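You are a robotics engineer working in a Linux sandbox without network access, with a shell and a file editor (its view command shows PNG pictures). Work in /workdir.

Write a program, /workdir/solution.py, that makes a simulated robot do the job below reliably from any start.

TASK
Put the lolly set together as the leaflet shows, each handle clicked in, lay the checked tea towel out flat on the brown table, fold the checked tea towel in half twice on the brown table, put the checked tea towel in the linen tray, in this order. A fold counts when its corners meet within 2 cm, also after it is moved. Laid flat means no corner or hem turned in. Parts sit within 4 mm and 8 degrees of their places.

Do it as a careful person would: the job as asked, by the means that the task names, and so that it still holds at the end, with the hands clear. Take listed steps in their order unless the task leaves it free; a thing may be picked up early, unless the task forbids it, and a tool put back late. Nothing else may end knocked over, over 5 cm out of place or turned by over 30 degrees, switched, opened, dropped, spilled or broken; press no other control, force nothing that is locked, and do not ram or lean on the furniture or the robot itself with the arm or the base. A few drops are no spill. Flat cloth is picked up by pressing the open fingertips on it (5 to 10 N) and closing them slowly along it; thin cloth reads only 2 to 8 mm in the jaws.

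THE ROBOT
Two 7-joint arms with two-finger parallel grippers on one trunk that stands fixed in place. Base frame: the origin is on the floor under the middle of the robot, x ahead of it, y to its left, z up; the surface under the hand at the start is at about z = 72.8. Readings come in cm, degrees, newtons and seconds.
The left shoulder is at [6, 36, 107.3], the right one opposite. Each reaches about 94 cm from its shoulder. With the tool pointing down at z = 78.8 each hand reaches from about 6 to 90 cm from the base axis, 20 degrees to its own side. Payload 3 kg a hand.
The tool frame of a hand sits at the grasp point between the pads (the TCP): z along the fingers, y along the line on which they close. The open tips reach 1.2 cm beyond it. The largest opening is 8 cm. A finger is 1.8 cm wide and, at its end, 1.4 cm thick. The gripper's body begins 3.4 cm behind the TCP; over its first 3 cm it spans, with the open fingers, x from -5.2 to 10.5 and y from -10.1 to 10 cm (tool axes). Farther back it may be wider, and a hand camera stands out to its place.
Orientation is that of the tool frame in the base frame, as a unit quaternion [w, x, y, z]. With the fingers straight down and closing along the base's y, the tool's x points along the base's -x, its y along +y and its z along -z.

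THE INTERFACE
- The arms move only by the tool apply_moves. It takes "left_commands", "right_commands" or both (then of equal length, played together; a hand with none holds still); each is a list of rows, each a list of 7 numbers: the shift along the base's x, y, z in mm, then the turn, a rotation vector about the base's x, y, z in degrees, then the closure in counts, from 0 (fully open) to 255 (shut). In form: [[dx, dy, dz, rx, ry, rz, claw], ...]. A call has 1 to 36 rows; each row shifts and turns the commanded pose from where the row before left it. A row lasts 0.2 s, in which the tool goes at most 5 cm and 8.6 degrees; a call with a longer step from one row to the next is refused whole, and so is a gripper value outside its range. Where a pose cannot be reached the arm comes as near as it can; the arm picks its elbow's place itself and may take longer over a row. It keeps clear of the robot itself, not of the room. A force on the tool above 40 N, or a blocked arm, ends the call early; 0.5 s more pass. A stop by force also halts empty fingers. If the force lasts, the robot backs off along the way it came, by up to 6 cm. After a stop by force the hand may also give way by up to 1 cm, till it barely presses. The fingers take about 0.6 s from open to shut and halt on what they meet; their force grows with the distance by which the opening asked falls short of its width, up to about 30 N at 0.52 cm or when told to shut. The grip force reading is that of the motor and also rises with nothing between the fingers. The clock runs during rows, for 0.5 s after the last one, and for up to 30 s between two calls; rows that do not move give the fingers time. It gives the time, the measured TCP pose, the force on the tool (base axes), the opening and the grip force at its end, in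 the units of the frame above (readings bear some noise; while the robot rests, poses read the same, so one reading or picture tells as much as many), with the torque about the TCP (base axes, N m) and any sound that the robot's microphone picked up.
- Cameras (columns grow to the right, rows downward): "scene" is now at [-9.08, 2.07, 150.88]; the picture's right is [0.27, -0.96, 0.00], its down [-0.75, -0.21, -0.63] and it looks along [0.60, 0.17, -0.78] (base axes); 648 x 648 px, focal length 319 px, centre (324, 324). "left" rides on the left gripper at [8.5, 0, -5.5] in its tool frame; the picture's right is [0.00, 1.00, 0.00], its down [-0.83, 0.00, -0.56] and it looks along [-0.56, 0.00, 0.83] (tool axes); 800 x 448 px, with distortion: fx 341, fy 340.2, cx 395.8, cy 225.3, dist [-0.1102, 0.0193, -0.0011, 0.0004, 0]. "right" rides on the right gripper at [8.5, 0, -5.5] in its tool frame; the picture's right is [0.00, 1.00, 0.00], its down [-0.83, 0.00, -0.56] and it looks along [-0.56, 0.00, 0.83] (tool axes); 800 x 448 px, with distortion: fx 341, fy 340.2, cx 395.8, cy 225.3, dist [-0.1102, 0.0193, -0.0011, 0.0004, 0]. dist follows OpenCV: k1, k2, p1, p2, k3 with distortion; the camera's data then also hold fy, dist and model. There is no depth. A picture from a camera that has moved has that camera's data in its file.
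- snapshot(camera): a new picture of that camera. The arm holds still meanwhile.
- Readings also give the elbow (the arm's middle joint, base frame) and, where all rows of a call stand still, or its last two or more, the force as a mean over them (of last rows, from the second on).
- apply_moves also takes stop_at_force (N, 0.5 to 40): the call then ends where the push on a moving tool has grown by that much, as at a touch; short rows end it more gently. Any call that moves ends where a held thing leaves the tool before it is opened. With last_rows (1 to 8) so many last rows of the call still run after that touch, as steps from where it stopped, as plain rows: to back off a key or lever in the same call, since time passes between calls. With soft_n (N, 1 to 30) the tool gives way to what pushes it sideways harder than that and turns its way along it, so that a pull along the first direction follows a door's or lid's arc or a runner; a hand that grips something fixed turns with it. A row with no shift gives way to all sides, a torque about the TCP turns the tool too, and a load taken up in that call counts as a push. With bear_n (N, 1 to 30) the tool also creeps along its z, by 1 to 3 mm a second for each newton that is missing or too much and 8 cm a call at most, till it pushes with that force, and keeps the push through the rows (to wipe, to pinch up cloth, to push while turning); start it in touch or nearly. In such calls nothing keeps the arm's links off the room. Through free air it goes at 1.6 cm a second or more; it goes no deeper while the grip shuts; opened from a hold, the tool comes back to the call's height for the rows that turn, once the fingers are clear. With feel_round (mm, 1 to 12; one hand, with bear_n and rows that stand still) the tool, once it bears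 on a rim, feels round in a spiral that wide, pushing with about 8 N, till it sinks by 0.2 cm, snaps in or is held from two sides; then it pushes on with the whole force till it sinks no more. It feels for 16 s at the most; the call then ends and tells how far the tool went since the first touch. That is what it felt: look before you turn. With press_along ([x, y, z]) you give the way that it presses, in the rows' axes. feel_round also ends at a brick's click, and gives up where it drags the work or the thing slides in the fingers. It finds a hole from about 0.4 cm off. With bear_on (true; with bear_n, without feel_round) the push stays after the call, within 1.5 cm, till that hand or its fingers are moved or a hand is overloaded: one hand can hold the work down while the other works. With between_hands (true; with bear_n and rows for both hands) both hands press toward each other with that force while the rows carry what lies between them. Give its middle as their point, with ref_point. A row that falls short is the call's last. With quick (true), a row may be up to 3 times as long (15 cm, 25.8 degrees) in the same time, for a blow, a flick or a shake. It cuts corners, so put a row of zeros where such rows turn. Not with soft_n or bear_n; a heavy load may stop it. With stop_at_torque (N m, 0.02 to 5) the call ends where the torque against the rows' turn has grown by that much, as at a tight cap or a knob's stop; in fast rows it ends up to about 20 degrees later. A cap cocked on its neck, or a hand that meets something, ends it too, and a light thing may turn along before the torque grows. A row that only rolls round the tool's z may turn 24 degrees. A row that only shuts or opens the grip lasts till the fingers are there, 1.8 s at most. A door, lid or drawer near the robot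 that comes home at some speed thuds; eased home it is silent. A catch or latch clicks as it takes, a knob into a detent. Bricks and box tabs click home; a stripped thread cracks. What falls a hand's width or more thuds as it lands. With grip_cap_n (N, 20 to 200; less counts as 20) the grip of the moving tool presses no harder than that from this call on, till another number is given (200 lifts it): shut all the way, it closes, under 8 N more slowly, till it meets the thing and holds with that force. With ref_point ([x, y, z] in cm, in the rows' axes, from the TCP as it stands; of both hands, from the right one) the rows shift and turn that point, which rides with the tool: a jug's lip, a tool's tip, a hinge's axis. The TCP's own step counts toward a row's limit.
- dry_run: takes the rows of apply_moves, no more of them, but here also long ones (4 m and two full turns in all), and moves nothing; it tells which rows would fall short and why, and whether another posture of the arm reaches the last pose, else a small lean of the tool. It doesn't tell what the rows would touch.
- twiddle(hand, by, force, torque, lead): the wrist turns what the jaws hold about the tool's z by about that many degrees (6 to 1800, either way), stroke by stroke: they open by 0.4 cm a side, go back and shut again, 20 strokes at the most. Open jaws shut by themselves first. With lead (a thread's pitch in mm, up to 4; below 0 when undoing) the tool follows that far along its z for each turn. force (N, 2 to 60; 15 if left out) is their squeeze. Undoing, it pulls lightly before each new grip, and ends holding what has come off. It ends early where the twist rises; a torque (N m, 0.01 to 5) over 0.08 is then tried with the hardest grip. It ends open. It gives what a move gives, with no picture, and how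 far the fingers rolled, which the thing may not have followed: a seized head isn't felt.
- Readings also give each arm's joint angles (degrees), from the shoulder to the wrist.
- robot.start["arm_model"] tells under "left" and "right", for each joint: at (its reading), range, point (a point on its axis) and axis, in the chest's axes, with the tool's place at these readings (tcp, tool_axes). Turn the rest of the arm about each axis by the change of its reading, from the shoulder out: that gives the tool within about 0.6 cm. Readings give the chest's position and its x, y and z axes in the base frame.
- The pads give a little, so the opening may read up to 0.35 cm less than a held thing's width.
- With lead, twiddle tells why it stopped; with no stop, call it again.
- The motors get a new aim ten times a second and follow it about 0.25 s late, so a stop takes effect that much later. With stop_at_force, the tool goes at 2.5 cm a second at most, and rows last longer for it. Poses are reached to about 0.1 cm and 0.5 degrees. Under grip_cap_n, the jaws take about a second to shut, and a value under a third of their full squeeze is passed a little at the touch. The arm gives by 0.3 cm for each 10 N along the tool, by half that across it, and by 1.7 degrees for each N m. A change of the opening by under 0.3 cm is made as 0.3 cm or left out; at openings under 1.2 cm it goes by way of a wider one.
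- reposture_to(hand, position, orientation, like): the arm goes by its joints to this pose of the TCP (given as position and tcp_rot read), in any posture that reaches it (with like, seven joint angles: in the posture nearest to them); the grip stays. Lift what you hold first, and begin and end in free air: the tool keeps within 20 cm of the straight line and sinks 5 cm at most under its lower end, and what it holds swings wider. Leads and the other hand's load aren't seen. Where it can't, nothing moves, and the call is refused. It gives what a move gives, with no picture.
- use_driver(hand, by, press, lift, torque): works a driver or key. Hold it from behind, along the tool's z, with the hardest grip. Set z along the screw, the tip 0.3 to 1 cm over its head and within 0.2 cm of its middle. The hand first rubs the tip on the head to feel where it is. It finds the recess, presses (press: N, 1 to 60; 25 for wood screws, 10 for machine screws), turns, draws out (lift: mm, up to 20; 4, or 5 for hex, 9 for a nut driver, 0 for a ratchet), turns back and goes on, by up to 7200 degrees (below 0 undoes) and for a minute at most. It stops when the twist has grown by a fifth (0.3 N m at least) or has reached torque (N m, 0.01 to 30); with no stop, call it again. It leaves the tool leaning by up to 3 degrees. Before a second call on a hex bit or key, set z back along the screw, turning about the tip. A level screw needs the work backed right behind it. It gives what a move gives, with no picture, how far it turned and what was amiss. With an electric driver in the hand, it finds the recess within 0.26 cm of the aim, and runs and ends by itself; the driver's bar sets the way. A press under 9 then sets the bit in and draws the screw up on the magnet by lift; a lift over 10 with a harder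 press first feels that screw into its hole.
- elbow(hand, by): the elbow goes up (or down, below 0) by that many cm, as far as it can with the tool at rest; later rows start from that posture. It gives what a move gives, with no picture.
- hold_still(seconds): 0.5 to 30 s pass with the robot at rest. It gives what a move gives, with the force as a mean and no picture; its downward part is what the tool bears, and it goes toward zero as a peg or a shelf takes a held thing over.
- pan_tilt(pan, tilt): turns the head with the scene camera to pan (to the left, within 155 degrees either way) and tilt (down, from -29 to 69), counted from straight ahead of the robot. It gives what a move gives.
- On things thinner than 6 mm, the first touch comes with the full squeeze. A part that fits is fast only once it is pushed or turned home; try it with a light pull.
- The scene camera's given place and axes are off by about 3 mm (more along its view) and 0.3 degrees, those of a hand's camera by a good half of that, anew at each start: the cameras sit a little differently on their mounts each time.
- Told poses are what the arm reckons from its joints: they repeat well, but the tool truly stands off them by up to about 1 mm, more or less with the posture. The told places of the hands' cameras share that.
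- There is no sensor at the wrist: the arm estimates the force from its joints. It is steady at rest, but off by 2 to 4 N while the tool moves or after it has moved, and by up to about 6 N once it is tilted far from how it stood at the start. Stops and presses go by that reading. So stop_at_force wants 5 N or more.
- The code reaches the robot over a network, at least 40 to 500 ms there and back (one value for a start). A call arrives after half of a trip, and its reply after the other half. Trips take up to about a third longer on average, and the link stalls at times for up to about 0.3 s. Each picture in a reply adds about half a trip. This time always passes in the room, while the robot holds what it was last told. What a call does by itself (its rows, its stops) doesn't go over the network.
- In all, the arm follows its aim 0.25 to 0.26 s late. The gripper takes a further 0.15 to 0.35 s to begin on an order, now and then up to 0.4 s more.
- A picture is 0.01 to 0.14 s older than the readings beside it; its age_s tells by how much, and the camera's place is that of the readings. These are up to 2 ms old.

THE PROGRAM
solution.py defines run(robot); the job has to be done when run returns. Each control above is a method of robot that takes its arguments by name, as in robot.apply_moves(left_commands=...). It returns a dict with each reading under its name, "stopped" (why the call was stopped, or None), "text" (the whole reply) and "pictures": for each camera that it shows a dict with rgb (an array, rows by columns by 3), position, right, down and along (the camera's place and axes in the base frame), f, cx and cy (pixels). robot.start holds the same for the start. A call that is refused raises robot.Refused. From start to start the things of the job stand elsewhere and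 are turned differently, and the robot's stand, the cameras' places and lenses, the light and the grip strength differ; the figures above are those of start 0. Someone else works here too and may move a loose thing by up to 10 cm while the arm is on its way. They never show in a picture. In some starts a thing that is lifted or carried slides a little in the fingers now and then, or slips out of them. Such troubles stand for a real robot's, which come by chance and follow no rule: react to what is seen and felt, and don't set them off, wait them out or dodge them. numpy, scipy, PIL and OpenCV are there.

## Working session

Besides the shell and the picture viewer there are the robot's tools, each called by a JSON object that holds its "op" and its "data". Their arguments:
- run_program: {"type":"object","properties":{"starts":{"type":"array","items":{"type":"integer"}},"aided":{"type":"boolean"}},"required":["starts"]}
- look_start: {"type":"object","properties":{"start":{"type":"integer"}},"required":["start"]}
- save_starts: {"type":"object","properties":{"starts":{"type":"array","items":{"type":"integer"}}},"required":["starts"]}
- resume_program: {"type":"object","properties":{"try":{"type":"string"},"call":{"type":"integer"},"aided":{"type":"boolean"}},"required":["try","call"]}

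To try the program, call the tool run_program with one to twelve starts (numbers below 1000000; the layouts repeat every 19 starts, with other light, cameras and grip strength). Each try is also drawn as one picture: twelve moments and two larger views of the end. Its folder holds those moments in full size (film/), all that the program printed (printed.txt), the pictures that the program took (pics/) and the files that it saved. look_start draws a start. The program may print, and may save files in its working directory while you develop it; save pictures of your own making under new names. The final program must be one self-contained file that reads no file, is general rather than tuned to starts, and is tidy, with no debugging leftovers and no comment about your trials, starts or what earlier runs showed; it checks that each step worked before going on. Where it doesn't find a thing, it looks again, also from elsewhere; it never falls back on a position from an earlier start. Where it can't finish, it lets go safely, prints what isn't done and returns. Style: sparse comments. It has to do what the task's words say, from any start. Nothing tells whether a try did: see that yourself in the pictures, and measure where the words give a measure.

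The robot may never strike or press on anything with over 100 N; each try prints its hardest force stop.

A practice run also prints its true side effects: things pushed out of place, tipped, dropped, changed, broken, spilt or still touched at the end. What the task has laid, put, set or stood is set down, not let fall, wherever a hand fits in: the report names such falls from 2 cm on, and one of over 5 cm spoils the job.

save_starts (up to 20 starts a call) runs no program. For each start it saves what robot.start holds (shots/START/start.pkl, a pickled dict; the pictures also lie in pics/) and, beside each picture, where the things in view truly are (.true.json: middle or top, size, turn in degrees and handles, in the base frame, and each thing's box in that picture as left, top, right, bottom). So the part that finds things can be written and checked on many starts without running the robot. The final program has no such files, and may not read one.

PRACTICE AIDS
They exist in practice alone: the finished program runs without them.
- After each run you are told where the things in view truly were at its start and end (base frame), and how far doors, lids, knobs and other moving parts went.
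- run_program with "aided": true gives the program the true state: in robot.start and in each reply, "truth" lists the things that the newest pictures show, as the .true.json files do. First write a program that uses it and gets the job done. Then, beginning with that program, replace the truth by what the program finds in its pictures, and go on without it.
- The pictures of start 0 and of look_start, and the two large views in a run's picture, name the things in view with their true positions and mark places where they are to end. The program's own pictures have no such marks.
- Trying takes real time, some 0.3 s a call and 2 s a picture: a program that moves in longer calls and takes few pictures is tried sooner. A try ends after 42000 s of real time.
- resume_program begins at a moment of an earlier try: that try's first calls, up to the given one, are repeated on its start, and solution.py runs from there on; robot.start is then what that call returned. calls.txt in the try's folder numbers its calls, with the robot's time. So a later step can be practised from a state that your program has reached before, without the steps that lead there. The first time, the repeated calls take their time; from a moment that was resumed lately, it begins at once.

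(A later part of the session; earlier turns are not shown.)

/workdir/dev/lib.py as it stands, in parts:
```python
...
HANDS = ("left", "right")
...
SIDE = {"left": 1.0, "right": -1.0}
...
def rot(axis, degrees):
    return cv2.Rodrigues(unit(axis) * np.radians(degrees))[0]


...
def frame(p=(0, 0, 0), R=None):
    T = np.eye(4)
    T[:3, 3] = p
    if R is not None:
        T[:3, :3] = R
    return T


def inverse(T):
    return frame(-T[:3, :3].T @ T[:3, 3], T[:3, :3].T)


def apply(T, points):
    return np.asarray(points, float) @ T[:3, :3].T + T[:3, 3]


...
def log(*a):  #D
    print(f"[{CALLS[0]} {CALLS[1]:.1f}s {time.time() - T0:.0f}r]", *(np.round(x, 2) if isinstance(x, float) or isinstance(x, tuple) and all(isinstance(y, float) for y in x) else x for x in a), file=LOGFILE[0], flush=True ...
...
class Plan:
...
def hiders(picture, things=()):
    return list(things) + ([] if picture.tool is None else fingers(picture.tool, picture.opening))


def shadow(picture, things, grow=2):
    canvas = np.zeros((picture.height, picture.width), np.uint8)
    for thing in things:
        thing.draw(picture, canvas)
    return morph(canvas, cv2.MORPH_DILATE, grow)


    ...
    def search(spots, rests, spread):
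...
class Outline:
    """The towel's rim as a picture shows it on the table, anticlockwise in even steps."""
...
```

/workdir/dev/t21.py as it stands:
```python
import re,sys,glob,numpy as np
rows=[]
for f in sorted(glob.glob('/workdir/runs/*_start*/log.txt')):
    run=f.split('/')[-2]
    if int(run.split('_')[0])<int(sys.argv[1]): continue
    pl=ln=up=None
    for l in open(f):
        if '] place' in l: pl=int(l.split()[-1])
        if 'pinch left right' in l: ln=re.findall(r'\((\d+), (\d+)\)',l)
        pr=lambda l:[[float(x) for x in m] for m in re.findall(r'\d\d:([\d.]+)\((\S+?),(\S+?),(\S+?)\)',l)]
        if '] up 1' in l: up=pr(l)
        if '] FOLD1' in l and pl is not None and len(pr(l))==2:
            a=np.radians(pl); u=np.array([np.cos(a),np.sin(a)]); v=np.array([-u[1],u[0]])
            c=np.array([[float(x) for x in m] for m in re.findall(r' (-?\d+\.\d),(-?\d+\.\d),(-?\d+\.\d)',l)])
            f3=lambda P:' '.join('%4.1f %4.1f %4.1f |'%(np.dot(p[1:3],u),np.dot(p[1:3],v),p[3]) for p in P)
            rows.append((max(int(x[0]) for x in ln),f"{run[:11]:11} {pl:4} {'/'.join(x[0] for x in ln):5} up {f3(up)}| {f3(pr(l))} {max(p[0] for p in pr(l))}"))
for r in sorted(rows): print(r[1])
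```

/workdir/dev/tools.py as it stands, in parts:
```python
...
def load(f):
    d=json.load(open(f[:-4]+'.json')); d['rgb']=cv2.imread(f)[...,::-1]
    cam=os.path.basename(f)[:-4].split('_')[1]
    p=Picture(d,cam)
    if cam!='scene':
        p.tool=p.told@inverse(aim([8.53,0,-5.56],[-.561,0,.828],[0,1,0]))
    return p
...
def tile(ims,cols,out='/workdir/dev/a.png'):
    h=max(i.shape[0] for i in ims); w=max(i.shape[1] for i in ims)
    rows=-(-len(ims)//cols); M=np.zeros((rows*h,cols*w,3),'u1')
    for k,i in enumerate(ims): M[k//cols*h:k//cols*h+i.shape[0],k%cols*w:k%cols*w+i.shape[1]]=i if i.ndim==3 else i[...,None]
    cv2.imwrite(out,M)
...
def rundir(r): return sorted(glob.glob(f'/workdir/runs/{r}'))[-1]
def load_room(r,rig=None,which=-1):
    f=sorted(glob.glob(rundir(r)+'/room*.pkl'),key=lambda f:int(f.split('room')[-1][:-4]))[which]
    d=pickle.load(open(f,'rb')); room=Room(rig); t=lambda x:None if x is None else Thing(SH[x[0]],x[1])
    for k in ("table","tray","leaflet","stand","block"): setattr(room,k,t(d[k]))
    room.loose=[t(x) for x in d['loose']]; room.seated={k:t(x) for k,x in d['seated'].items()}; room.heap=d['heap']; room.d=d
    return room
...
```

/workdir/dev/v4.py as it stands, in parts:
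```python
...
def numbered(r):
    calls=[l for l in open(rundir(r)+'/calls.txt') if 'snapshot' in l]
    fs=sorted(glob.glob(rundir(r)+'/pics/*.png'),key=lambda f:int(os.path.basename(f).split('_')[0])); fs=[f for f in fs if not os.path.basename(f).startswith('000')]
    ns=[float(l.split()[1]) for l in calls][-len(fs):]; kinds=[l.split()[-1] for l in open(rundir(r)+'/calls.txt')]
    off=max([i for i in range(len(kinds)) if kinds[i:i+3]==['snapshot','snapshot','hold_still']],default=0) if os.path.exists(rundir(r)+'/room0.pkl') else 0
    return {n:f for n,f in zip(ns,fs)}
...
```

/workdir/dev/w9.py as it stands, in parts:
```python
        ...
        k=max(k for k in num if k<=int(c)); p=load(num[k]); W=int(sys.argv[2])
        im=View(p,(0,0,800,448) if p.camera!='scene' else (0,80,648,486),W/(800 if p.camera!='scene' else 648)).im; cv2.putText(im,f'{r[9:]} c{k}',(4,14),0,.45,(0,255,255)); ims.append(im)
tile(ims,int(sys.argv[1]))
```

```bash
cd /workdir; python3 dev/sm.py 117
```

```text
start58 855r h45 h55 s57 t49 t49 c482 [.3 .4 .2 1.4 .2 8.7 2.4 11.4] I t41 c517 [.2 .5 .3 .7 .2 .4 .4 .3] c553 FOLD1[-.1 .2 .0 .5 .5] 0.8 1.1 c598 PACKET[18.3 18.1 26.2] 1.2 c614 FOLD2 1.4 c655 PACKET[16.8 16.4 26.4] 1.2 c668 SUCCESS 1.2 2495r
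    h28 h49 s57 t49 c774 !a corner of T is not where it should 3155r
    h48 h59 s57 t49 t49 c897 [.8 .6 1.0 .2 .0 7.3 .8 8.4] I t41 c932 [.3 .4 .4 .4 .1 .1 .3 .1] c968 FOLD1[-.1 .3 -.2 .3 .2] 0.7 0.8 c1013 PACKET[18.2 18.2 26.2] 1.1 c1029 FOLD2 1.3 c1070 PACKET[16.6 16.2 26.3] 1.0 c1083 SUCCESS 0.9 4984r
   
start60 406r c305 !the funnel does not sit in its place 774r
    c343 !the funnel is not to be seen in the  879r
    c365 !a funnel is not where it was 940r
    c387 !a funnel is not where it was 1036r
    c412 !a funnel is not where it was 1127r
    c436 !a funnel is not where it was 1212r
    c466 !no funnel is within reach 1276r
    c491 !a funnel is not where it was 1358r
    c530 !the funnel is not to be seen in the  1436r
    c555 !a funnel is not where it was 1493r
    h55 h50 s56 t49 c762 !a corner of T is not where it should 2526r
    h43 h61 s57 t49 t49 c891 [-.0 .8 1.3 1.3 .8 7.4 .7 9.6] I t41 c925 [.3 .1 .2 .3 .1 .0 .3 .1] c956 FOLD1[.2 1.9 -.0 1.5 .3] 2.2 2.9 c957 !the first fold is askew 3731r
    h56 s57 t49 t49 c1053 [-.1 .1 .6 .1 .4 9.1 .3 8.0] I t41 c1088 [.1 .2 .4 -.1 .4 .1 .3 .2] c1119 FOLD1[.3 2.3 -.1 1.3 1.1] 2.4 1.9 c1120 !the first fold is askew 4817r
    h37
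start61 818r h44 h58 s57 t49 t49 c446 [.3 .5 .3 -.1 .1 8.4 .8 10.6] I t41 c479 [.2 .4 .4 .1 .1 .2 .1 .2] c514 FOLD1[-.0 .1 -.1 .5 .6] 0.5 0.5 c561 PACKET[18.1 18.4 26.5] 0.8 c580 FOLD2 0.7 c621 PACKET[17.0 16.6 26.4] 0.8 c633 SUCCESS 0.8 2537r
    h26 h50 s57 t49 c734 !a corner of T is not where it should 3300r
    h61 s58 t49 t49 c835 [.1 .0 .7 .7 .4 11.3 .3 8.3] I t39 c871 [.4 .2 .2 .1 1.3 2.4 .2 .4] c880 !T does not come to lie flat 4234r
    h52 h55 s57 t49
start63 1295r h42 h61 s57 t49 t49 c672 [-.0 .5 .6 .4 .6 10.8 .6 12.0] I t41 c708 [.1 .3 .4 .2 .1 .2 .2 .4] c741 FOLD1[.1 .8 -.5 .3 .7] 0.9 1.5 c787 PACKET[19.1 18.4 26.1] 1.8 c806 FOLD2 1.7 c846 PACKET[17.1 16.7 26.3] 2.2 c859 SUCCESS 2.2 2969r
    h24 h25 c925 !T is not in the left hand 3536r
    h28 REFUSED h32 h41 h54 s57 t49 t49 c1083 [-.1 .6 -.2 .2 .0 8.9 1.6 10.6] I t41 c1120
start64 1062r h46 h54 s57 t49 t49 c477 [-.0 -.0 .4 -.2 .4 8.2 .1 9.4] I t41 c513 [.2 .2 .3 .0 .0 .1 .2 .1] c546 FOLD1[-.6 .5 -.1 .4 .3] 0.8 0.7 c592 PACKET[18.2 18.4 26.6] 1.0 c609 FOLD2 1.0 c647 PACKET[16.9 16.9 26.4] 1.1 c658 SUCCESS 1.1 2684r
    h59 s57 t49 t49 c755 [.2 .3 .8 .7 .2 10.8 .4 10.3] I t41 c792 [.4 .5 .1 .1 1.0 3.2 .0 .4] I t41 c828 [.3 .4 .1 .0 .9 2.3 .3 .1] c835 !T does not come to lie flat 3697r
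    h52 s57 t49 c889 !T is not in the right hand 4114r
    h56 s57 t49 t49 c992 [.1 .9 -.3 1.0 .2 8.5 2.7 16.2] I MISSED c1017 [.2 1.4 .2 1.4 .7 8.4 2.8 13.9] c1027 !T does not come to lie flat 4947r
   
start65 880r h59 s57 t48 t49 c442 [.4 -.0 .4 -.1 .0 9.9 .2 11.1] I t41 c478 [.1 .2 .3 -.0 .2 .2 .1 .2] c510 FOLD1[.2 1.4 -.1 .3 .9] 0.7 2.2 c511 !the first fold is askew 1968r
    h56 s57 t49 t46 t49 c643 [.5 1.1 1.1 .7 .7 9.2 .2 10.2] I t41 c679 [.4 .7 .3 .2 .5 .0 1.0 .4] c711 FOLD1[-.5 .4 1.8 .4 .3] 1.9 5.7 c712 !the first fold is askew 3167r
    h30 h38 h61 s57 t48 t49 c847 [.8 -.1 1.0 .3 .0 12.3 .0 13.9] I t41 c883 [1.8 .5 1.1 -.0 .0 .4 .1 .1] c892 !T does not come to lie flat 4443r
    h61 h54 s58 t43
start68 1451r h52 s57 t49 t49 c702 [1.4 .2 -.1 .5 .2 8.8 .7 8.0] I t41 c737 [.6 .1 .2 .3 1.1 2.8 .2 .1] I t41 c772 [.5 .2 .2 .2 1.7 5.5 .4 .6] c781 !T does not come to lie flat 2468r
    h44 h59 s57 t49 t49 c902 [.0 1.2 .5 .5 .2 11.3 .1 14.8] I t41 c938 [-.0 .3 .2 .8 1.0 2.6 .1 .2] I t41 c973 [-.1 .2 .1 .6 1.6 4.0 .0 .4] c982 !T does not come to lie flat 3572r
    h58 s57 t49 t49 c1077 [-.0 .6 .4 -.1 .2 12.6 .2 11.4] I t41 c1112 [.3 .1 .1 .4 2.9 2.7 .3 .1] c1121 !T does not come to lie flat 4448r
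    h57 s57 t46
start69 1188r h45 h61 s57 t49 t49 c497 [-.2 -.1 1.0 .9 .2 10.0 1.3 9.2] I t41 c533 [-.0 .2 .3 .3 .5 .5 .4 .4] c565 FOLD1[.3 1.1 -.1 .6 .5] 1.1 1.0 c612 PACKET[18.2 17.9 26.6] 1.8 c628 FOLD2 2.8 c665 PACKET[17.2 16.9 26.4] 1.9 c678 SUCCESS 1.8 2855r
    h24 SHORT h21 h34 h32 h37 h30 h35 h34 h42 c856 !T does not come open 4540r
    h28 h42
start72 1165r h56 h50 s57 t49 t49 c599 [.2 -.0 .5 .9 .4 8.3 .5 16.3] I t39 c635 [.2 .5 .1 .3 .4 .2 .1 1.0] c670 FOLD1[-.4 .4 -.2 .3 .4] 0.7 0.7 c717 PACKET[18.6 18.9 26.2] 1.2 c735 FOLD2 1.3 c775 PACKET[17.4 16.2 26.3] 1.0 c786 SUCCESS 0.8 2731r
    h27 c808 !a corner of T is not where it should 2894r
    h60 h40 h50 s57 t49 t47 t49 c983 [.4 .1 .7 1.0 .0 10.5 .1 11.2] I t41 c1020 [.2 .6 .1 .0 .3 .0 .1 .7] c1056 FOLD1[-1.0 1.0 -.1 .5 .2] 1.1 1.6 c1098 !a corner of T is not where it should 4691r
    h50 s54 h61
start73 403r c227 !a handle has to be put down where th 510r
    c299 !the funnel has slid too far in the r 744r
    c328 !the funnel is not to be seen in the  879r
    c358 !the funnel is not to be seen in the  1035r
    h46 h55 s57 t49 t49 c566 [-.1 .2 .5 .3 .4 9.3 .0 10.5] I t40 c598 [.2 .2 .4 .3 .1 .5 .5 .1] c634 FOLD1[-.2 .8 -.1 .3 .4] 0.9 1.2 c681 PACKET[18.1 18.7 26.3] 0.9 c698 FOLD2 1.1 c738 PACKET[17.0 16.5 26.1] 2.1 c750 SUCCESS 1.9 2971r
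    h24 h34 h32 h36 h51 s57 t46 t49 c923 [.1 .7 1.7 .9 .2 9.0 .6 10.4] I t41 c956 [.6 .3 .2 -.1 .1 .9 .4 .0] c989 FOLD1[.5 1.3 .1 .7 .6] 1.5 2.8
start74 1071r h39 h55 s57 t47 t49 c563 [.3 .1 .8 .2 .1 8.2 .3 12.1] I t41 c600 [.3 .5 .2 .3 1.1 .2 .4 .1] c632 FOLD1[.3 .3 -.0 .2 .3] 0.5 1.4 c677 PACKET[18.3 18.4 26.5] 1.3 c695 FOLD2 1.7 c743 PACKET[16.5 16.6 26.2] 1.5 c755 SUCCESS 1.5 2714r
    h22 h22 h22 h24 h48 c864 !T is not in the right hand 3926r
    h52 s57 t42 t40 t46
start75 1071r h54 s57 t49 t49 c483 [-.0 .1 .2 1.1 .3 10.4 .1 9.9] I t41 c519 [.6 .2 .0 .0 .5 .1 .2 .2] c551 FOLD1[.0 .3 .3 .2 .2] 0.5 0.7 c597 PACKET[18.4 18.1 26.4] 1.3 c614 FOLD2 1.3 c655 PACKET[16.0 16.6 26.4] 1.0 c667 SUCCESS 1.0 2713r
    h28 h21 h24 h46 s57 t49 c795 !a corner of T is not where it should 3969r
    h54 s57 t49 t49 c910 [-.0 .1 -.1 .9 .1 8.8 .2 9.9] I t41 c949
```

```bash
cd /workdir && for s in 63 69 73 74; do echo == $s; awk '/FOLD1/{on=1} on&&/FOLD1|at rim|PACKET|FOLD2|SUCCESS|down|let go|shut/{print} /SUCCESS/{exit}' runs/117_start$s/log.txt | sed -E 's/^\[([0-9]+) [^]]*\] /\1 /; s/\[[0-9., ]+\]$//' | cut -c1-170; done
```

```text
== 63
741 FOLD1 [ 0.07  0.82 -0.54] [0.26 0.68] | -20.6,0.2,0.2 11.4,15.6,0.5 12.6,15.0,0.1 -19.8,-0.0,0.1 03:0.9(0.9,-0.2,-0.1) 12:1.5(1.3,-0.6,-0.4) 
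752 at rim -26.5,1.2,-0.6 8.5,-0.3,0.5 9.5,-1.4,0.1 -25.8,0.5,-0.5 03:1.0(0.7,-0.6,0.1) 12:1.5(0.9,-1.1,-0.4) 
766 shut -26.3,0.3,3.4 7.9,-0.5,0.5 8.9,-1.6,0.1 -25.7,-0.1,2.4 03:1.2(0.6,-0.4,-1.0) 12:1.5(0.9,-1.1,-0.4) 
783 down -18.5,1.3,4.7 -19.3,2.0,0.1 -20.5,0.9,0.2 -18.1,0.9,3.6 max 4.9 
785 let go -18.5,1.3,4.7 -19.3,2.0,0.1 -20.5,0.9,0.2 -18.1,0.9,3.6 max 4.9 
787 PACKET [19.05 18.4 ] 26.1 | -20.2,2.0,0.9 -19.3,2.0,0.1 -20.5,0.9,0.2 -19.9,1.5,0.6 max 1.8 
799 at rim -25.9,0.9,0.7 -25.0,1.0,-0.0 -26.2,-0.2,0.2 -25.6,0.5,0.5 max 1.7 
806 FOLD2 -25.9,0.9,0.7 -25.0,1.0,-0.0 -26.2,-0.2,0.2 -25.6,0.5,0.5 max 1.7 
832 shut -26.0,0.5,2.9 -25.1,0.7,1.5 -26.1,-0.7,2.6 -25.7,0.1,2.4 max 2.1 
842 down 12.0,14.6,4.8 12.3,14.9,3.3 11.5,13.7,4.7 11.9,14.3,4.2 max 2.0 
844 let go 12.0,14.6,4.8 12.3,14.9,3.3 11.5,13.7,4.7 11.9,14.3,4.2 max 2.0 
846 PACKET [17.12 16.71] 26.3 | 9.5,15.4,1.2 11.1,15.4,0.7 9.1,14.4,0.7 9.4,14.9,1.2 max 2.2 
859 SUCCESS 11.6,57.3,0.9 12.5,55.7,0.7 10.7,57.0,0.7 11.3,57.1,0.9 max 2.2 
== 69
565 FOLD1 [ 0.27  1.08 -0.12] [0.55 0.48] | 14.9,-18.1,0.0 -19.1,-9.1,0.8 -19.9,-8.4,0.5 14.9,-17.0,0.0 03:1.1(-0.0,1.1,0.0) 12:1.0(-0.7,0.7,-0.3) 
577 at rim 10.2,-11.4,0.0 -25.1,-10.2,1.0 -25.9,-9.6,-0.0 9.9,-10.3,0.0 03:1.1(-0.3,1.1,0.0) 12:1.4(-0.8,0.6,-1.0) 
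591 shut 9.7,-11.4,0.0 -24.9,-9.8,2.2 -25.3,-9.3,2.6 9.3,-10.3,0.0 03:1.1(-0.4,1.0,0.0) 12:0.8(-0.4,0.5,0.4) 
608 down -20.1,-10.4,0.2 -17.6,-10.5,3.5 -17.9,-10.1,4.0 -19.8,-9.4,1.0 max 4.3 
610 let go -20.1,-10.4,0.2 -17.6,-10.5,3.5 -17.9,-10.1,4.0 -19.8,-9.4,1.0 max 4.3 
612 PACKET [18.21 17.86] 26.6 | -20.1,-10.4,0.2 -19.0,-10.7,1.5 -19.9,-10.1,1.3 -19.9,-9.4,0.5 max 1.8 
624 at rim -25.3,-9.8,-1.2 -24.6,-10.1,1.5 -25.5,-9.6,1.2 -25.5,-8.8,0.6 max 2.8 
628 FOLD2 -25.3,-9.8,-1.2 -24.6,-10.1,1.5 -25.5,-9.6,1.2 -25.5,-8.8,0.6 max 2.8 
651 shut -25.2,-9.4,2.5 -24.8,-9.8,2.5 -25.3,-9.2,3.0 -25.0,-8.4,2.5 max 1.4 
661 down -6.1,27.4,4.0 -5.7,27.1,4.0 -6.1,27.7,4.5 -6.1,28.3,4.0 max 1.3 
663 let go -6.1,27.4,4.0 -5.7,27.1,4.0 -6.1,27.7,4.5 -6.1,28.3,4.0 max 1.3 
665 PACKET [17.22 16.94] 26.4 | -8.2,26.9,1.0 -7.1,26.5,1.8 -8.3,27.0,1.5 -8.3,27.7,1.0 max 1.9 
678 SUCCESS 10.0,33.5,0.8 10.9,34.2,1.8 9.9,33.5,1.3 9.2,33.9,1.0 max 1.8 
== 73
634 FOLD1 [-0.25  0.83 -0.05] [0.27 0.43] | -25.2,-18.8,0.1 10.3,-22.2,0.1 11.0,-23.2,0.2 -24.5,-19.2,0.1 03:0.9(0.8,-0.4,0.0) 12:1.2(0.7,-1.0,0.1) 
647 at rim -30.7,-20.2,-0.6 4.8,-23.1,0.1 5.4,-24.1,0.2 -30.0,-20.6,-0.2 03:0.9(0.7,-0.4,0.4) 12:1.2(0.7,-1.0,0.1) 
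660 shut -30.3,-19.7,2.9 3.5,-23.5,0.1 3.9,-24.2,0.3 -29.9,-20.2,2.5 03:0.8(0.4,-0.6,-0.4) 12:0.9(0.4,-0.7,0.2) 
677 down -23.0,-20.7,4.1 -24.4,-20.5,0.9 -24.8,-21.2,0.3 -22.7,-21.2,3.6 max 4.3 
679 let go -23.0,-20.7,4.1 -24.4,-20.5,0.9 -24.8,-21.2,0.3 -22.7,-21.2,3.6 max 4.3 
681 PACKET [18.1  18.67] 26.3 | -25.3,-20.7,0.5 -24.5,-20.5,0.2 -24.8,-21.2,0.1 -24.6,-21.2,0.6 max 0.9 
692 at rim -30.8,-19.9,0.4 -30.0,-19.7,0.2 -30.3,-20.4,-0.4 -30.1,-20.4,0.5 max 1.1 
698 FOLD2 -30.8,-19.9,0.4 -30.0,-19.7,0.2 -30.3,-20.4,-0.4 -30.1,-20.4,0.5 max 1.1 
723 shut -30.3,-19.6,3.3 -29.7,-19.3,2.5 -29.9,-19.9,2.6 -30.0,-20.1,3.1 max 1.0 
734 down -0.4,7.6,4.9 -0.1,7.8,4.0 -0.3,7.2,4.2 -0.2,7.2,4.6 max 1.0 
736 let go -0.4,7.6,4.9 -0.1,7.8,4.0 -0.3,7.2,4.2 -0.2,7.2,4.6 max 1.0 
738 PACKET [17.01 16.48] 26.1 | -2.7,7.3,1.2 -2.3,7.9,1.1 -3.1,7.4,0.7 -1.2,6.5,1.2 max 2.1 
750 SUCCESS -6.8,47.7,1.2 -6.2,47.6,1.0 -6.8,48.0,0.7 -7.4,46.2,1.1 max 1.9 
== 74
632 FOLD1 [ 0.35  0.3  -0.04] [0.25 0.3 ] | -18.8,4.1,0.1 12.2,20.6,1.0 12.8,19.8,0.0 -18.7,3.6,0.1 03:0.5(0.1,-0.5,0.0) 12:1.4(0.6,-0.8,-1.0) 
643 at rim -25.3,2.5,-0.5 9.6,2.9,1.0 9.8,1.9,0.0 -25.4,1.9,-0.6 03:0.6(-0.1,-0.6,-0.1) 12:1.4(0.1,-1.0,-1.0) 
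656 shut -25.3,1.5,3.2 9.0,2.7,1.0 9.1,1.7,0.0 -25.2,1.1,2.8 03:0.5(0.2,-0.3,-0.4) 12:1.4(0.1,-1.0,-1.0) 
673 down -16.6,3.0,4.6 -18.0,3.8,0.0 -18.4,2.5,0.3 -16.6,2.5,4.2 max 4.9 
675 let go -16.6,3.0,4.6 -18.0,3.8,0.0 -18.4,2.5,0.3 -16.6,2.5,4.2 max 4.9 
677 PACKET [18.3  18.35] 26.5 | -18.3,3.8,0.7 -18.1,3.8,0.0 -18.4,2.6,0.2 -18.5,3.4,0.6 max 1.3 
689 at rim -25.1,2.3,0.6 -24.6,2.2,-0.8 -25.0,1.0,-0.5 -25.3,1.9,0.5 max 1.7 
695 FOLD2 -25.1,2.3,0.6 -24.6,2.2,-0.8 -25.0,1.0,-0.5 -25.3,1.9,0.5 max 1.7 
729 shut -24.8,1.7,3.2 -24.4,1.8,2.2 -24.7,0.5,2.7 -24.9,1.2,3.1 max 1.5 
739 down 8.5,22.5,4.7 8.7,22.7,3.7 8.3,21.4,4.3 8.3,22.2,4.7 max 1.5 
741 let go 8.5,22.5,4.7 8.7,22.7,3.7 8.3,21.4,4.3 8.3,22.2,4.7 max 1.5 
743 PACKET [16.53 16.55] 26.2 | 6.3,23.4,1.4 6.7,23.1,0.6 6.2,22.0,0.8 6.1,23.0,1.2 max 1.5 
755 SUCCESS 14.0,52.6,1.3 14.0,51.9,0.6 12.7,52.1,0.8 13.6,52.6,1.1 max 1.5 
```

```bash
cd /workdir/dev && cat > v13.py <<'E'
# v13.py W regex RUN[:i].. : both hands' last pictures at each matching line
from v4 import *
ims=[]; W=int(sys.argv[1])
for r in sys.argv[3:]:
    r,*sel=r.split(':'); num=numbered(r)
    L=[l for l in open(rundir(r)+'/log.txt') if re.search(sys.argv[2],l)]
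    for l in [L[int(i)] for i in sel[0].split(',')] if sel else L:
        n=float(l.split()[1][:-1])+.01
        for cam in os.environ.get('CAM','left right').split():
            im=cv2.imread(num[max(k for k in num if k<=n and cam in num[k])]); x,y,w,h=eval(os.environ.get('BOX','0,0,800,448'))
            im=cv2.resize(im[y:y+h,x:x+w],(W,W*h//w),interpolation=cv2.INTER_AREA); cv2.putText(im,r[9:]+' '+l.split()[0][1:]+cam[0],(4,14),0,.45,(0,255,255)); ims.append(im)
tile(ims,int(os.environ.get('COLS',4)))
E
python3 v13.py 360 PACKET 117_start63:0,1 117_start69:0,1 117_start73:0,1 117_start74:0,1 117_start61:0,1
```

```text
(no output)
```

View /workdir/dev/a.png

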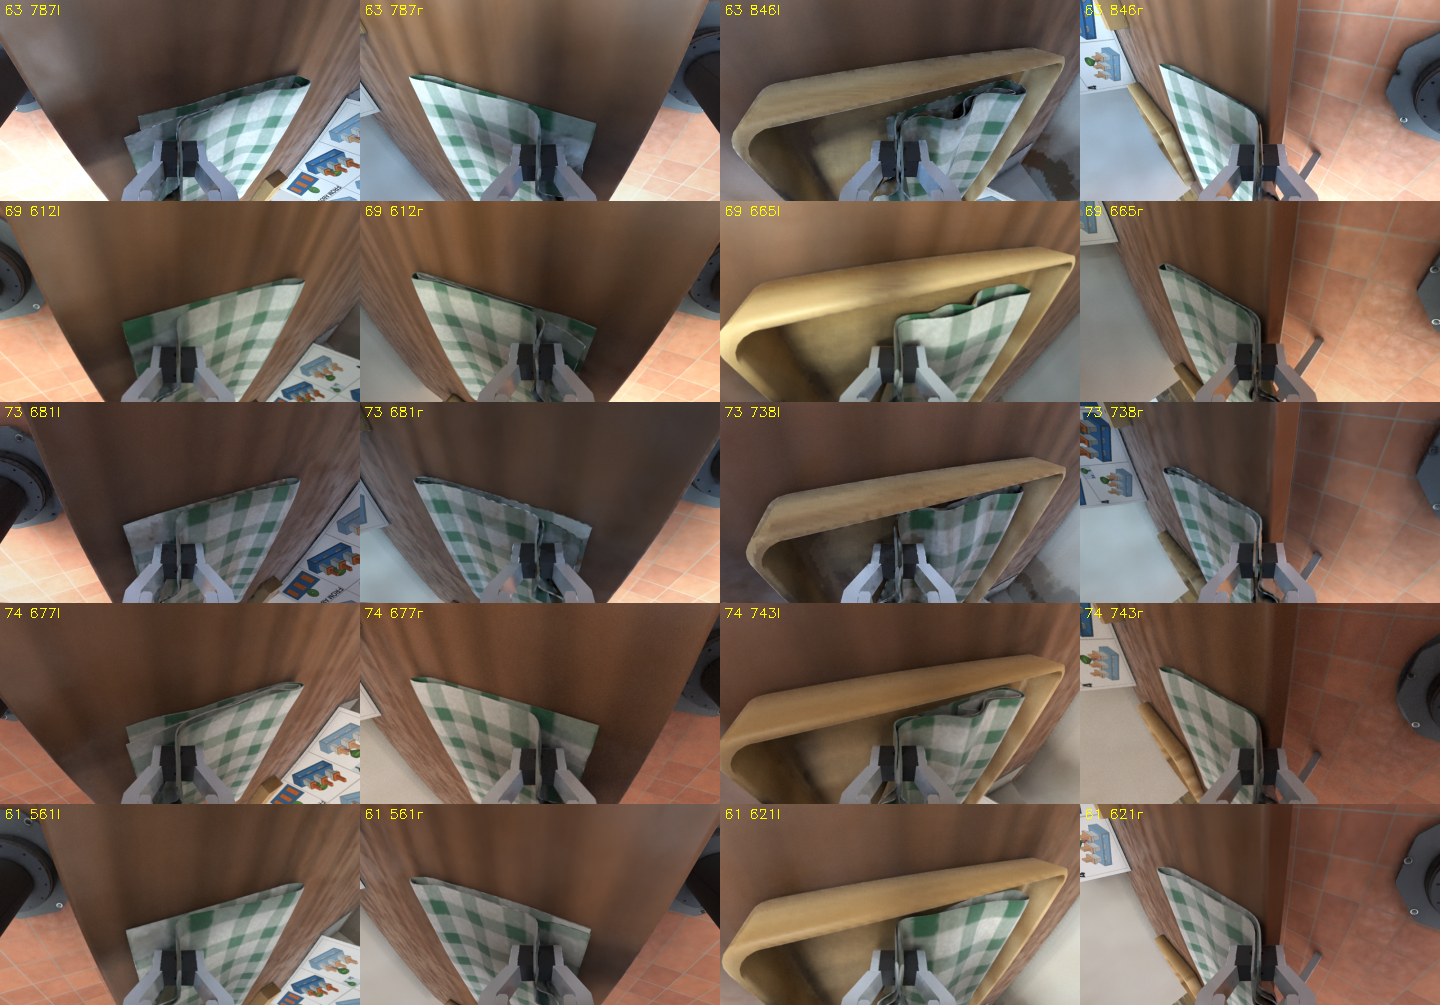

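```bash
cd /workdir/dev && sed -i 's/num\[max(k for k in num if k<=n and cam in num\[k\])\]/num[max(k for k in num if k<=n+float(os.environ.get("DT",0)) and cam in num[k])]/' v13.py && DT=2.5 BOX=130,60,540,388 python3 v13.py 340 PACKET 117_start63:0,1 117_start69:0,1 117_start73:0,1 117_start74:0,1
```

```text
(no output)
```

View /workdir/dev/a.png

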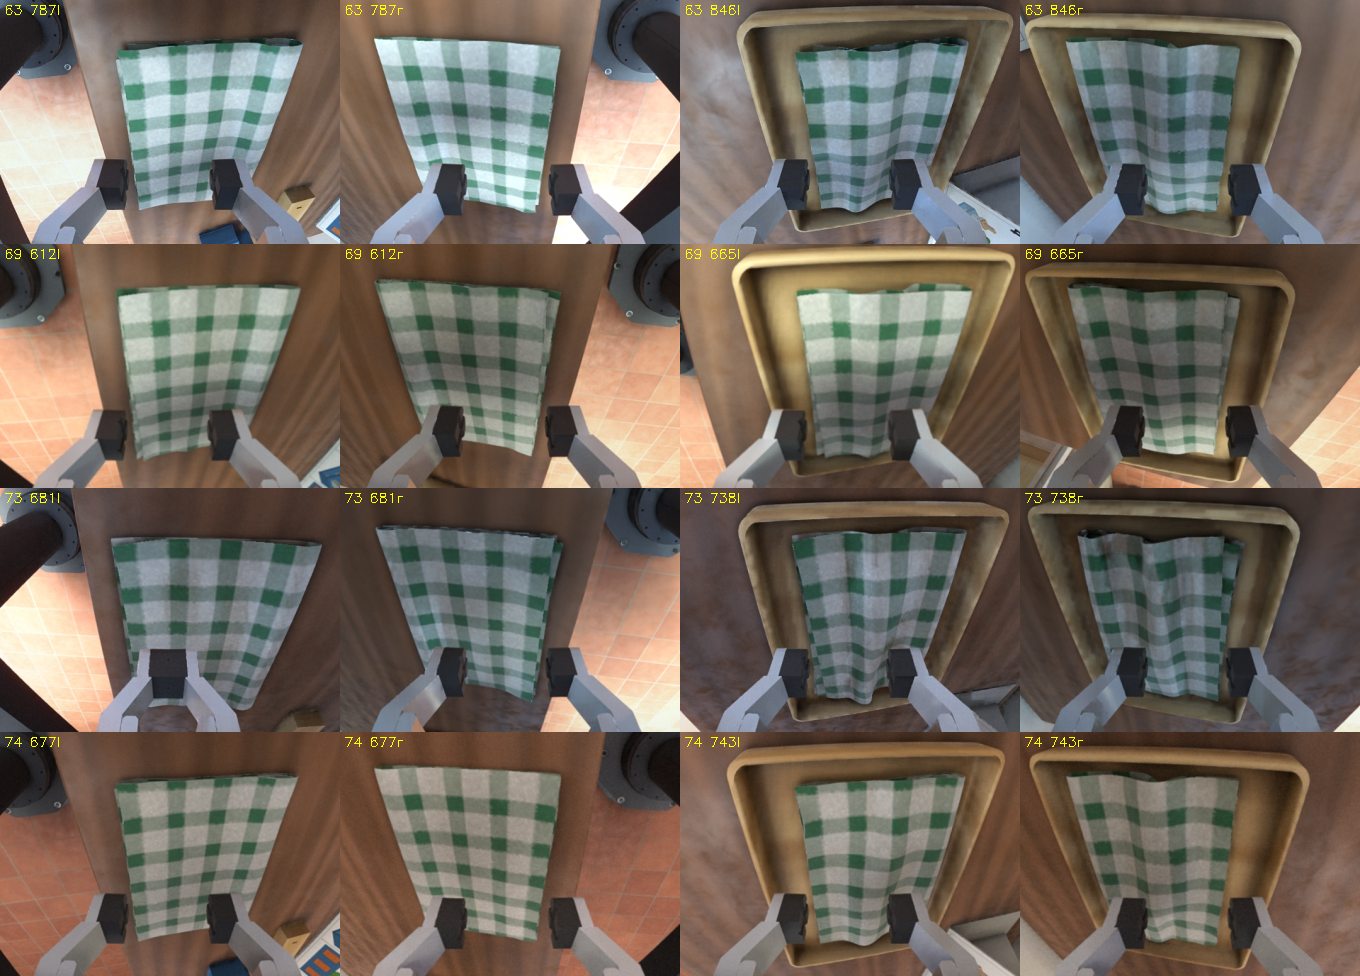

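```bash
cd /workdir/dev && grep -n -A4 "^TRAY\b\|^TRAY_WALLS" ../src/12_models.py | cut -c1-200 | head -8; cat > t26.py <<'E'
from v4 import *
for d in sorted(glob.glob(f'/workdir/runs/{sys.argv[1]}_start*')):
    r=d.split('/')[-1]; room=load_room(r); num=numbered(r); room.hidden=lambda p:shadow(p,hiders(p),3); ins=0
    for l in open(d+'/log.txt'):
        if '] tray' in l:
            v=[float(x) for x in re.findall(r'-?\d+\.\d*',l.split('] tray')[1])[:4]]; T=frame(v[:3],rot(Z,v[3]+90))
            if T[0,0]<0: T=T@frame(R=rot(Z,180))
        if '] inside' in l: ins=1
        if 'PACKET' in l and ins:
            ins=0; n=float(l.split()[1][:-1])+2.5; o=[]
            for cam in HANDS:
                p=load(num[max(k for k in num if k<=n and cam in num[k])]); p.table=room.table; p.opening=4
                H=apply(inverse(T),Outline(room,p,1.1).hems); H=H[SIDE[cam]*H[:,1]>7]; o+=[H[:,0].min(),H[:,0].max(),np.abs(H[:,1]).max()]
            print(r,np.round(o,1),l.split('max')[1][:4])
E
python3 t26.py 117; DT=0.3 CAM=left BOX=200,100,560,348 python3 v13.py 340 "\] inside" 117_start63:0 117_start69:0 117_start73:0 117_start74:0 117_start58:0 117_start61:0 117_start64:0 117_start75:0
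```

```text
20:TRAY = Shape("tray", "wood", [rounded(31.0, 23.0, 1.0, 0, 3.5)], grain=1.5)
21:TRAY_WALLS = Shape("tray", "wood", [box((s * 14.9, -11.5, 0), (s * 15.5, 11.5, 3.5)) for s in (-1, 1)]
22-                   + [box((-15.5, s * 10.9, 0), (15.5, s * 11.5, 3.5)) for s in (-1, 1)], grain=1.0)
23-LEAFLET = Shape("leaflet", "pale", [Hull([(x, y, z) for x, z in ((-9.65, 0), (9.65, 0), (5.3, 26.4)) for y in (-21, 21)])], grain=2.0)
24-TABLE = Shape("table", "brown", [box((0, -64, -3), (70, 64, 0))], grain=30.0)
25-PLATE = Shape("plate", "black", [box((-15, -52, 70), (16.5, 52, 74))], grain=30.0)Traceback (most recent call last):
  File "/workdir/dev/t26.py", line 6, in <module>
    v=[float(x) for x in re.findall(r'-?\d+\.\d*',l.split('] tray')[1])[:4]]; T=frame(v[:3],rot(Z,v[3]+90))
                                                                                                  ~^^^
IndexError: list index out of range
```

View /workdir/dev/a.png

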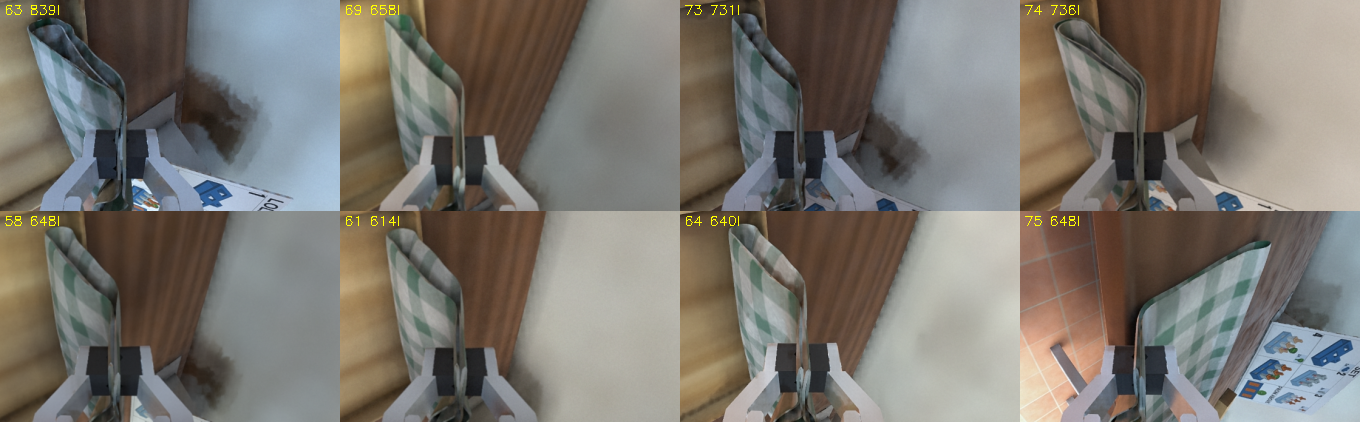

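```bash
cd /workdir/dev && grep -h "\] tray" ../runs/117_start58/log.txt | head -2 | cut -c1-150; sed -i "s/re.findall(r'-?\\\\d+\\\\.\\\\d\*',l.split/re.findall(r'-?\\\\d+\\\\.?\\\\d*',l.split/; s/if '\] tray' in l/if '] tray [' in l/" t26.py; python3 t26.py 117
```

```text
[13 11.7s 16r] tray shares [0.87]
[354 702.4s 857r] tray shares [0.91 0.91]
117_start58 [-7.2 10.1 13.  -7.4  9.3 13.2]  1.2
117_start58 [-7.3  9.5 13.1 -7.2  9.1 13.1]  1.0
117_start61 [-7.4  9.8 12.8 -7.6  8.7 13.2]  0.8
117_start63 [-7.7  9.4 13.1 -7.5  9.4 13.3]  2.2
117_start64 [-7.2  9.9 13.2 -7.4  9.5 13.2]  1.1
117_start69 [-7.5  9.9 13.1 -7.7  9.3 13. ]  1.9
117_start72 [-7.8  9.6 12.9 -7.   9.4 13.3]  1.0
117_start73 [-7.8  9.  13.  -7.7  8.5 12.7]  2.1
117_start74 [-7.6  9.  12.9 -7.4  9.3 13.1]  1.5
117_start75 [-6.6  9.4 13.1 -7.6  8.8 13.1]  1.0
```

```bash
cd /workdir && python3 dev/t21.py 117; for s in 60 65 73; do grep -B6 "\] up 1" runs/117_start$s/log.txt | grep -E "measured|pinch|up 1|SHORT|posture|SPIKE" | sed -E 's/^\[([0-9]+) [^]]*\] /\1 /; s/sides.*\|/|/' | cut -c1-170; done
```

```text
117_start61   70 0/0   up -1.4 -0.7 -0.1 | -0.2  0.0  0.2 || -0.4 -0.3  0.1 | -0.4  0.1  0.1 | 0.5
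117_start63  -64 0/0   up -0.1  0.7 -0.1 |  2.0  1.0  0.4 ||  0.6  0.7 -0.1 |  1.1  0.9 -0.4 | 1.5
117_start65  -74 0/0   up  0.6  0.4  0.0 |  2.3 -0.6 -0.1 ||  0.5 -0.5 -0.3 |  0.2  0.2 -2.2 | 2.2
117_start65  -75 0/0   up -0.2 -1.4  0.5 | -0.2 -1.4 -4.4 || -0.3 -1.9  0.1 | -5.4 -1.8  0.0 | 5.7
117_start72   69 0/0   up -0.2 -1.4 -0.1 |  2.4 -1.3 -0.5 ||  0.5 -1.0 -0.2 |  0.3 -1.3 -0.8 | 1.6
117_start72   70 0/0   up -0.8  0.5  0.1 | -2.2 -0.4 -0.2 || -0.6  0.4  0.0 | -0.6  0.1  0.4 | 0.7
117_start58   72 12/12 up -0.0 -0.3  0.0 | -2.1 -0.7 -0.6 || -0.5 -0.5  0.3 | -0.7 -0.0  0.2 | 0.8
117_start58   72 12/12 up -0.0 -0.9  0.2 | -1.6 -1.3  0.0 || -0.7 -0.4  0.1 | -1.0 -0.4  0.3 | 1.1
117_start64   59 12/0  up -0.2 -0.7  0.0 | -0.8  0.2 -0.1 || -0.7 -0.2  0.0 | -0.4  0.2  0.6 | 0.8
117_start69   74 12/0  up  1.6  0.9  0.3 |  0.6  1.0 -0.3 ||  1.1  0.3  0.0 |  0.5  0.9 -0.3 | 1.1
117_start74  -60 0/12  up  0.2  0.3  0.0 |  2.0  0.0  0.0 ||  0.5 -0.2  0.0 |  1.0  0.1 -1.0 | 1.4
117_start75   69 12/0  up  1.1  0.1 -0.3 |  0.7  0.3  0.0 ||  0.1  0.3 -0.4 |  0.7  0.3 -0.2 | 0.7
117_start60  -51 0/24  up  0.2  1.9 -2.0 |  2.1  1.4  0.5 || -1.7  1.7 -0.3 |  1.0  1.5 -0.6 | 2.4
117_start60  -51 0/24  up  0.9 -2.5  0.2 |  0.0 -2.3  2.2 ||  0.9 -2.0  0.0 |  2.2 -1.9  0.1 | 2.9
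117_start73   81 12/24 up  2.2 -0.4 -0.7 |  2.4 -0.0 -0.4 || -0.2 -0.4 -1.4 |  2.7 -0.8  0.0 | 2.8
117_start73   84 12/24 up -0.2 -0.4  0.4 | -0.4 -0.7 -0.2 || -0.3 -0.8  0.0 | -0.9 -0.8  0.1 | 1.2
931 measured 16.2,27.6 17.0,-23.8 -18.4,-24.6 -19.3,26.5 | 16.2,27.9,0.1 -18.8,26.2,0.2 -18.5,-24.6,0.1 16.6,-23.4,0.8 0.99 tcp
939 pinch left right w [5.9 5.9] touch [0.18 0.19] lean [(0, 0), (24, 0)] [0.29, 0.3]
942 up 1 -1.3,31.3,3.5 -28.8,9.1,3.7 -30.5,7.6,5.9 -2.7,29.0,3.7 03:2.7(-1.4,-2.3,0.2) 12:3.2(-1.8,-1.5,2.2) [0.29, 0.3]
1094 measured 15.7,27.1 16.7,-24.7 -18.8,-24.9 -19.6,26.9 | -19.5,26.3,0.8 15.8,27.2,0.4 16.3,-23.6,1.5 -18.6,-25.2,0.1 1.0 tcp
1102 pinch left right w [5.9 5.9] touch [0.16 0.18] lean [(0, 0), (24, 0)] [0.31, 0.29]
1105 up 1 -29.9,7.4,5.7 -3.3,30.6,3.4 -0.9,29.8,3.9 -28.3,8.4,3.7 03:2.8(1.6,1.0,-2.0) 12:2.5(2.4,-0.8,0.5) [0.31, 0.29]
485 measured 17.3,27.4 18.2,-24.2 -17.4,-25.0 -17.9,26.3 | -17.7,26.2,0.5 17.2,27.1,1.2 18.1,-23.3,0.5 -16.8,-25.2,0.2 1.0 tcp
492    SPIKE stopped in row 14 (left hand): the held thing left the tool; the commanded pose 
494 pinch left right w [5.9 5.9] touch [0.19 0.18] lean [(0, 0), (0, 0)] [0.23, 0.23]
497 up 1 -21.9,23.6,4.0 11.8,32.5,3.8 11.9,30.1,3.7 -21.3,23.1,4.0 03:0.8(0.6,-0.5,0.0) 12:2.4(0.1,-2.4,-0.1) [0.23, 0.23]
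686 measured 17.7,27.5 19.2,-23.4 -16.1,-25.1 -18.0,25.3 | -15.5,-25.3,0.2 19.2,-22.2,0.0 17.4,28.3,0.0 -17.5,25.5,0.2 0.98 tcp
693    SPIKE stopped in row 13 (left hand): the held thing left the tool; the commanded pose 
695 pinch left right w [5.9 5.9] touch [0.2  0.19] lean [(0, 0), (0, 0)] [0.26, 0.23]
698 up 1 -19.9,22.6,3.9 14.0,29.8,6.0 12.6,29.6,1.5 -21.3,22.3,4.4 03:1.5(-1.4,-0.2,0.5) 12:4.6(-1.4,-0.2,-4.4) [0.26, 0.23]
606 measured 17.0,22.6 15.2,-28.8 -20.2,-26.7 -18.2,24.2 | -18.1,24.4,0.3 16.8,21.7,0.7 15.3,-29.0,0.3 -19.7,-26.8,0.1 0.98 tcp
609   posture left 2 [ 14  30  20 128 -51  19  70] [0 0 0 0 0 0 0] [0.  0.3]
616 pinch left right w [5.9 5.9] touch [0.18 0.21] lean [(12, 0), (24, 0)] [0.25, 0.3]
619 up 1 -26.2,-29.6,4.3 8.4,-32.2,4.1 9.1,-32.7,3.9 -25.8,-29.9,4.7 03:0.6(0.4,-0.2,0.4) 12:0.9(0.7,-0.5,-0.2) [0.25, 0.3]
962 measured 16.0,25.5 16.1,-25.9 -18.4,-26.5 -19.3,24.5 | -17.1,-26.1,1.5 16.3,-26.0,0.1 15.9,24.7,0.2 -19.0,24.1,1.1 0.98 tcp
964   posture left 1 [ 22  29  12 128 -43  17  68] [0 0 0 0 1 0 0] [0.1 0.3]
971 pinch left right w [5.9 5.9] touch [0.18 0.21] lean [(12, 0), (24, 0)] [0.25, 0.25]
974 up 1 -26.5,-30.0,5.2 7.3,-35.1,4.6 7.6,-32.7,4.2 -25.8,-27.9,4.5 03:2.3(0.7,2.1,-0.7) 12:2.5(0.4,2.4,-0.4) [0.25, 0.25]
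```

```bash
cd /workdir && grep -h -E "IRON|pinch left right|DOWN|FLAWS|SPIKE" runs/117_start*/log.txt | sed -E 's/^\[([0-9]+) [^]]*\] +/\1 /' | awk '/IRON/{s=$0;on=1;next} on&&/SPIKE/{s=s" SPIKE"} on&&/pinch/{sub(/.*lean/,"");s=s $0} on&&/DOWN/{sub(/^[0-9]+ DOWN/,""); sub(/\] -?[0-9]+\.[0-9],.*/,"]"); s=s $0} on&&/FLAWS/{sub(/.*\//,"");print s,"/",$0;on=0}' | sed 's/IRON 1//' | cut -c1-150; cd dev; python3 v4.py 4 360 "SHEET" 117_start68:1,2,4,7 117_start64:3,4 117_start61:3 117_start65:5
```

```text
490  (0, 0) [(1, 0), (1, 0)] [0.29, 0.32] [0.27 0.18] [0, 0] /  0.2 0.4 0.4 0.3
905  (0, 0) [(1, 0), (1, 0)] [0.29, 0.29] [0.22 0.18] [0, 0] /  0.1 0.1 0.3 0.1
898  (0, 0) [(1, 0), (1, 0)] [0.29, 0.29] [0.17 0.18] [0, 12] /  0.1 0.0 0.3 0.1
1060  (0, 0) [(1, 0), (1, 0)] [0.3, 0.29] [0.15 0.18] [0, 12] /  0.4 0.1 0.3 0.2
452  (0, 0) [(1, 0), (1, 0)] [0.26, 0.29] [0.27 0.15] [0, 12] /  0.1 0.2 0.1 0.2
844  (0, 1.9) [(1, 0), (1, 0)] [0.26, 0.29] [0.28 0.17] [0, 12] /  1.3 2.4 0.2 0.4
680  (0, 0) [(1, 0), (1, 0)] [0.26, 0.26] [0.17 0.34] [0, 12] /  0.1 0.2 0.2 0.4
1091  (0, 0) [(1, 0), (1, 0)] [0.26, 0.26] [0.18 0.3 ] [0, 12] SPIKE SPIKE /  0.4 8.2 0.1 9.4
486  (0, 0) [(1, 0), (1, 0)] [0.26, 0.26] [0.16 0.19] [12, 0] /  0.0 0.1 0.2 0.1
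764  (0, 0) [(1, 0), (1, 0)] [0.26, 0.26] [0.28 0.18] [12, 0] /  1.0 3.2 0.0 0.4
801  (0, 0) [(12, 0), (1, 0)] [0.3, 0.33] [0.11 0.15] [12, 0] /  0.9 2.3 0.3 0.1
1002  (0, 0) [(1, 0), (1, 0)] [0.26, 0.0] /  0.7 8.4 2.8 13.9
451  (0, 0) [(1, 0), (1, 0)] [0.26, 0.26] [0.2  0.29] [0, 12] /  0.2 0.2 0.1 0.2
652  (0, 0) [(1, 0), (1, 0)] [0.26, 0.3] [0.2  0.26] [0, 12] /  0.5 0.0 1.0 0.4
856  (0, 0) [(1, 0), (1, 0)] [0.26, 0.26] [0.22 0.21] [0, 12] /  0.0 0.4 0.1 0.1
709  (0, 0) [(1, 0), (1, 0)] [0.26, 0.26] [0.31 0.48] [0, 24] /  1.1 2.8 0.2 0.1
745  (0, 0) [(1, 0), (12, 180)] [0.26, 0.22] [0.29 0.22] [0, 12] /  1.7 5.5 0.4 0.6
909  (0, 0) [(1, 0), (1, 0)] [0.26, 0.32] [0.26 0.2 ] [0, 24] /  1.0 2.6 0.1 0.2
946  (0, 0) [(1, 0), (12, 180)] [0.26, 0.29] [0.24 0.19] [0, 12] /  1.6 4.0 0.0 0.4
1084  (0, 0) [(1, 0), (1, 0)] [0.26, 0.22] [0.23 0.44] [0, 24] /  2.9 2.7 0.3 0.1
506  (0, 0) [(1, 0), (1, 0)] [0.3, 0.27] [0.27 0.21] [12, 0] /  0.5 0.5 0.4 0.4
608  (1.9, 0) [(1, 0), (1, 0)] [0.26, 0.26] [0.25 0.29] [0, 12] /  0.4 0.2 0.1 1.0
992  (0, 0) [(1, 0), (1, 0)] [0.26, 0.26] [0.24 0.19] [0, 12] /  0.3 0.0 0.1 0.7
572  (0, 0) [(1, 0), (1, 0)] [0.25, 0.25] [0.25 0.27] [12, 12] /  0.1 0.5 0.5 0.1
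929  (0, 0) [(1, 0), (1, 0)] [0.25, 0.25] [0.35 0.35] [12, 12] /  0.1 0.9 0.4 0.0
571  (0, 0) [(1, 0), (1, 0)] [0.26, 0.26] [0.11 0.3 ] [0, 12] /  1.1 0.2 0.4 0.1
492  (0, 0) [(1, 0), (1, 0)] [0.23, 0.29] [0.27 0.19] [0, 0] /  0.5 0.1 0.2 0.2
```

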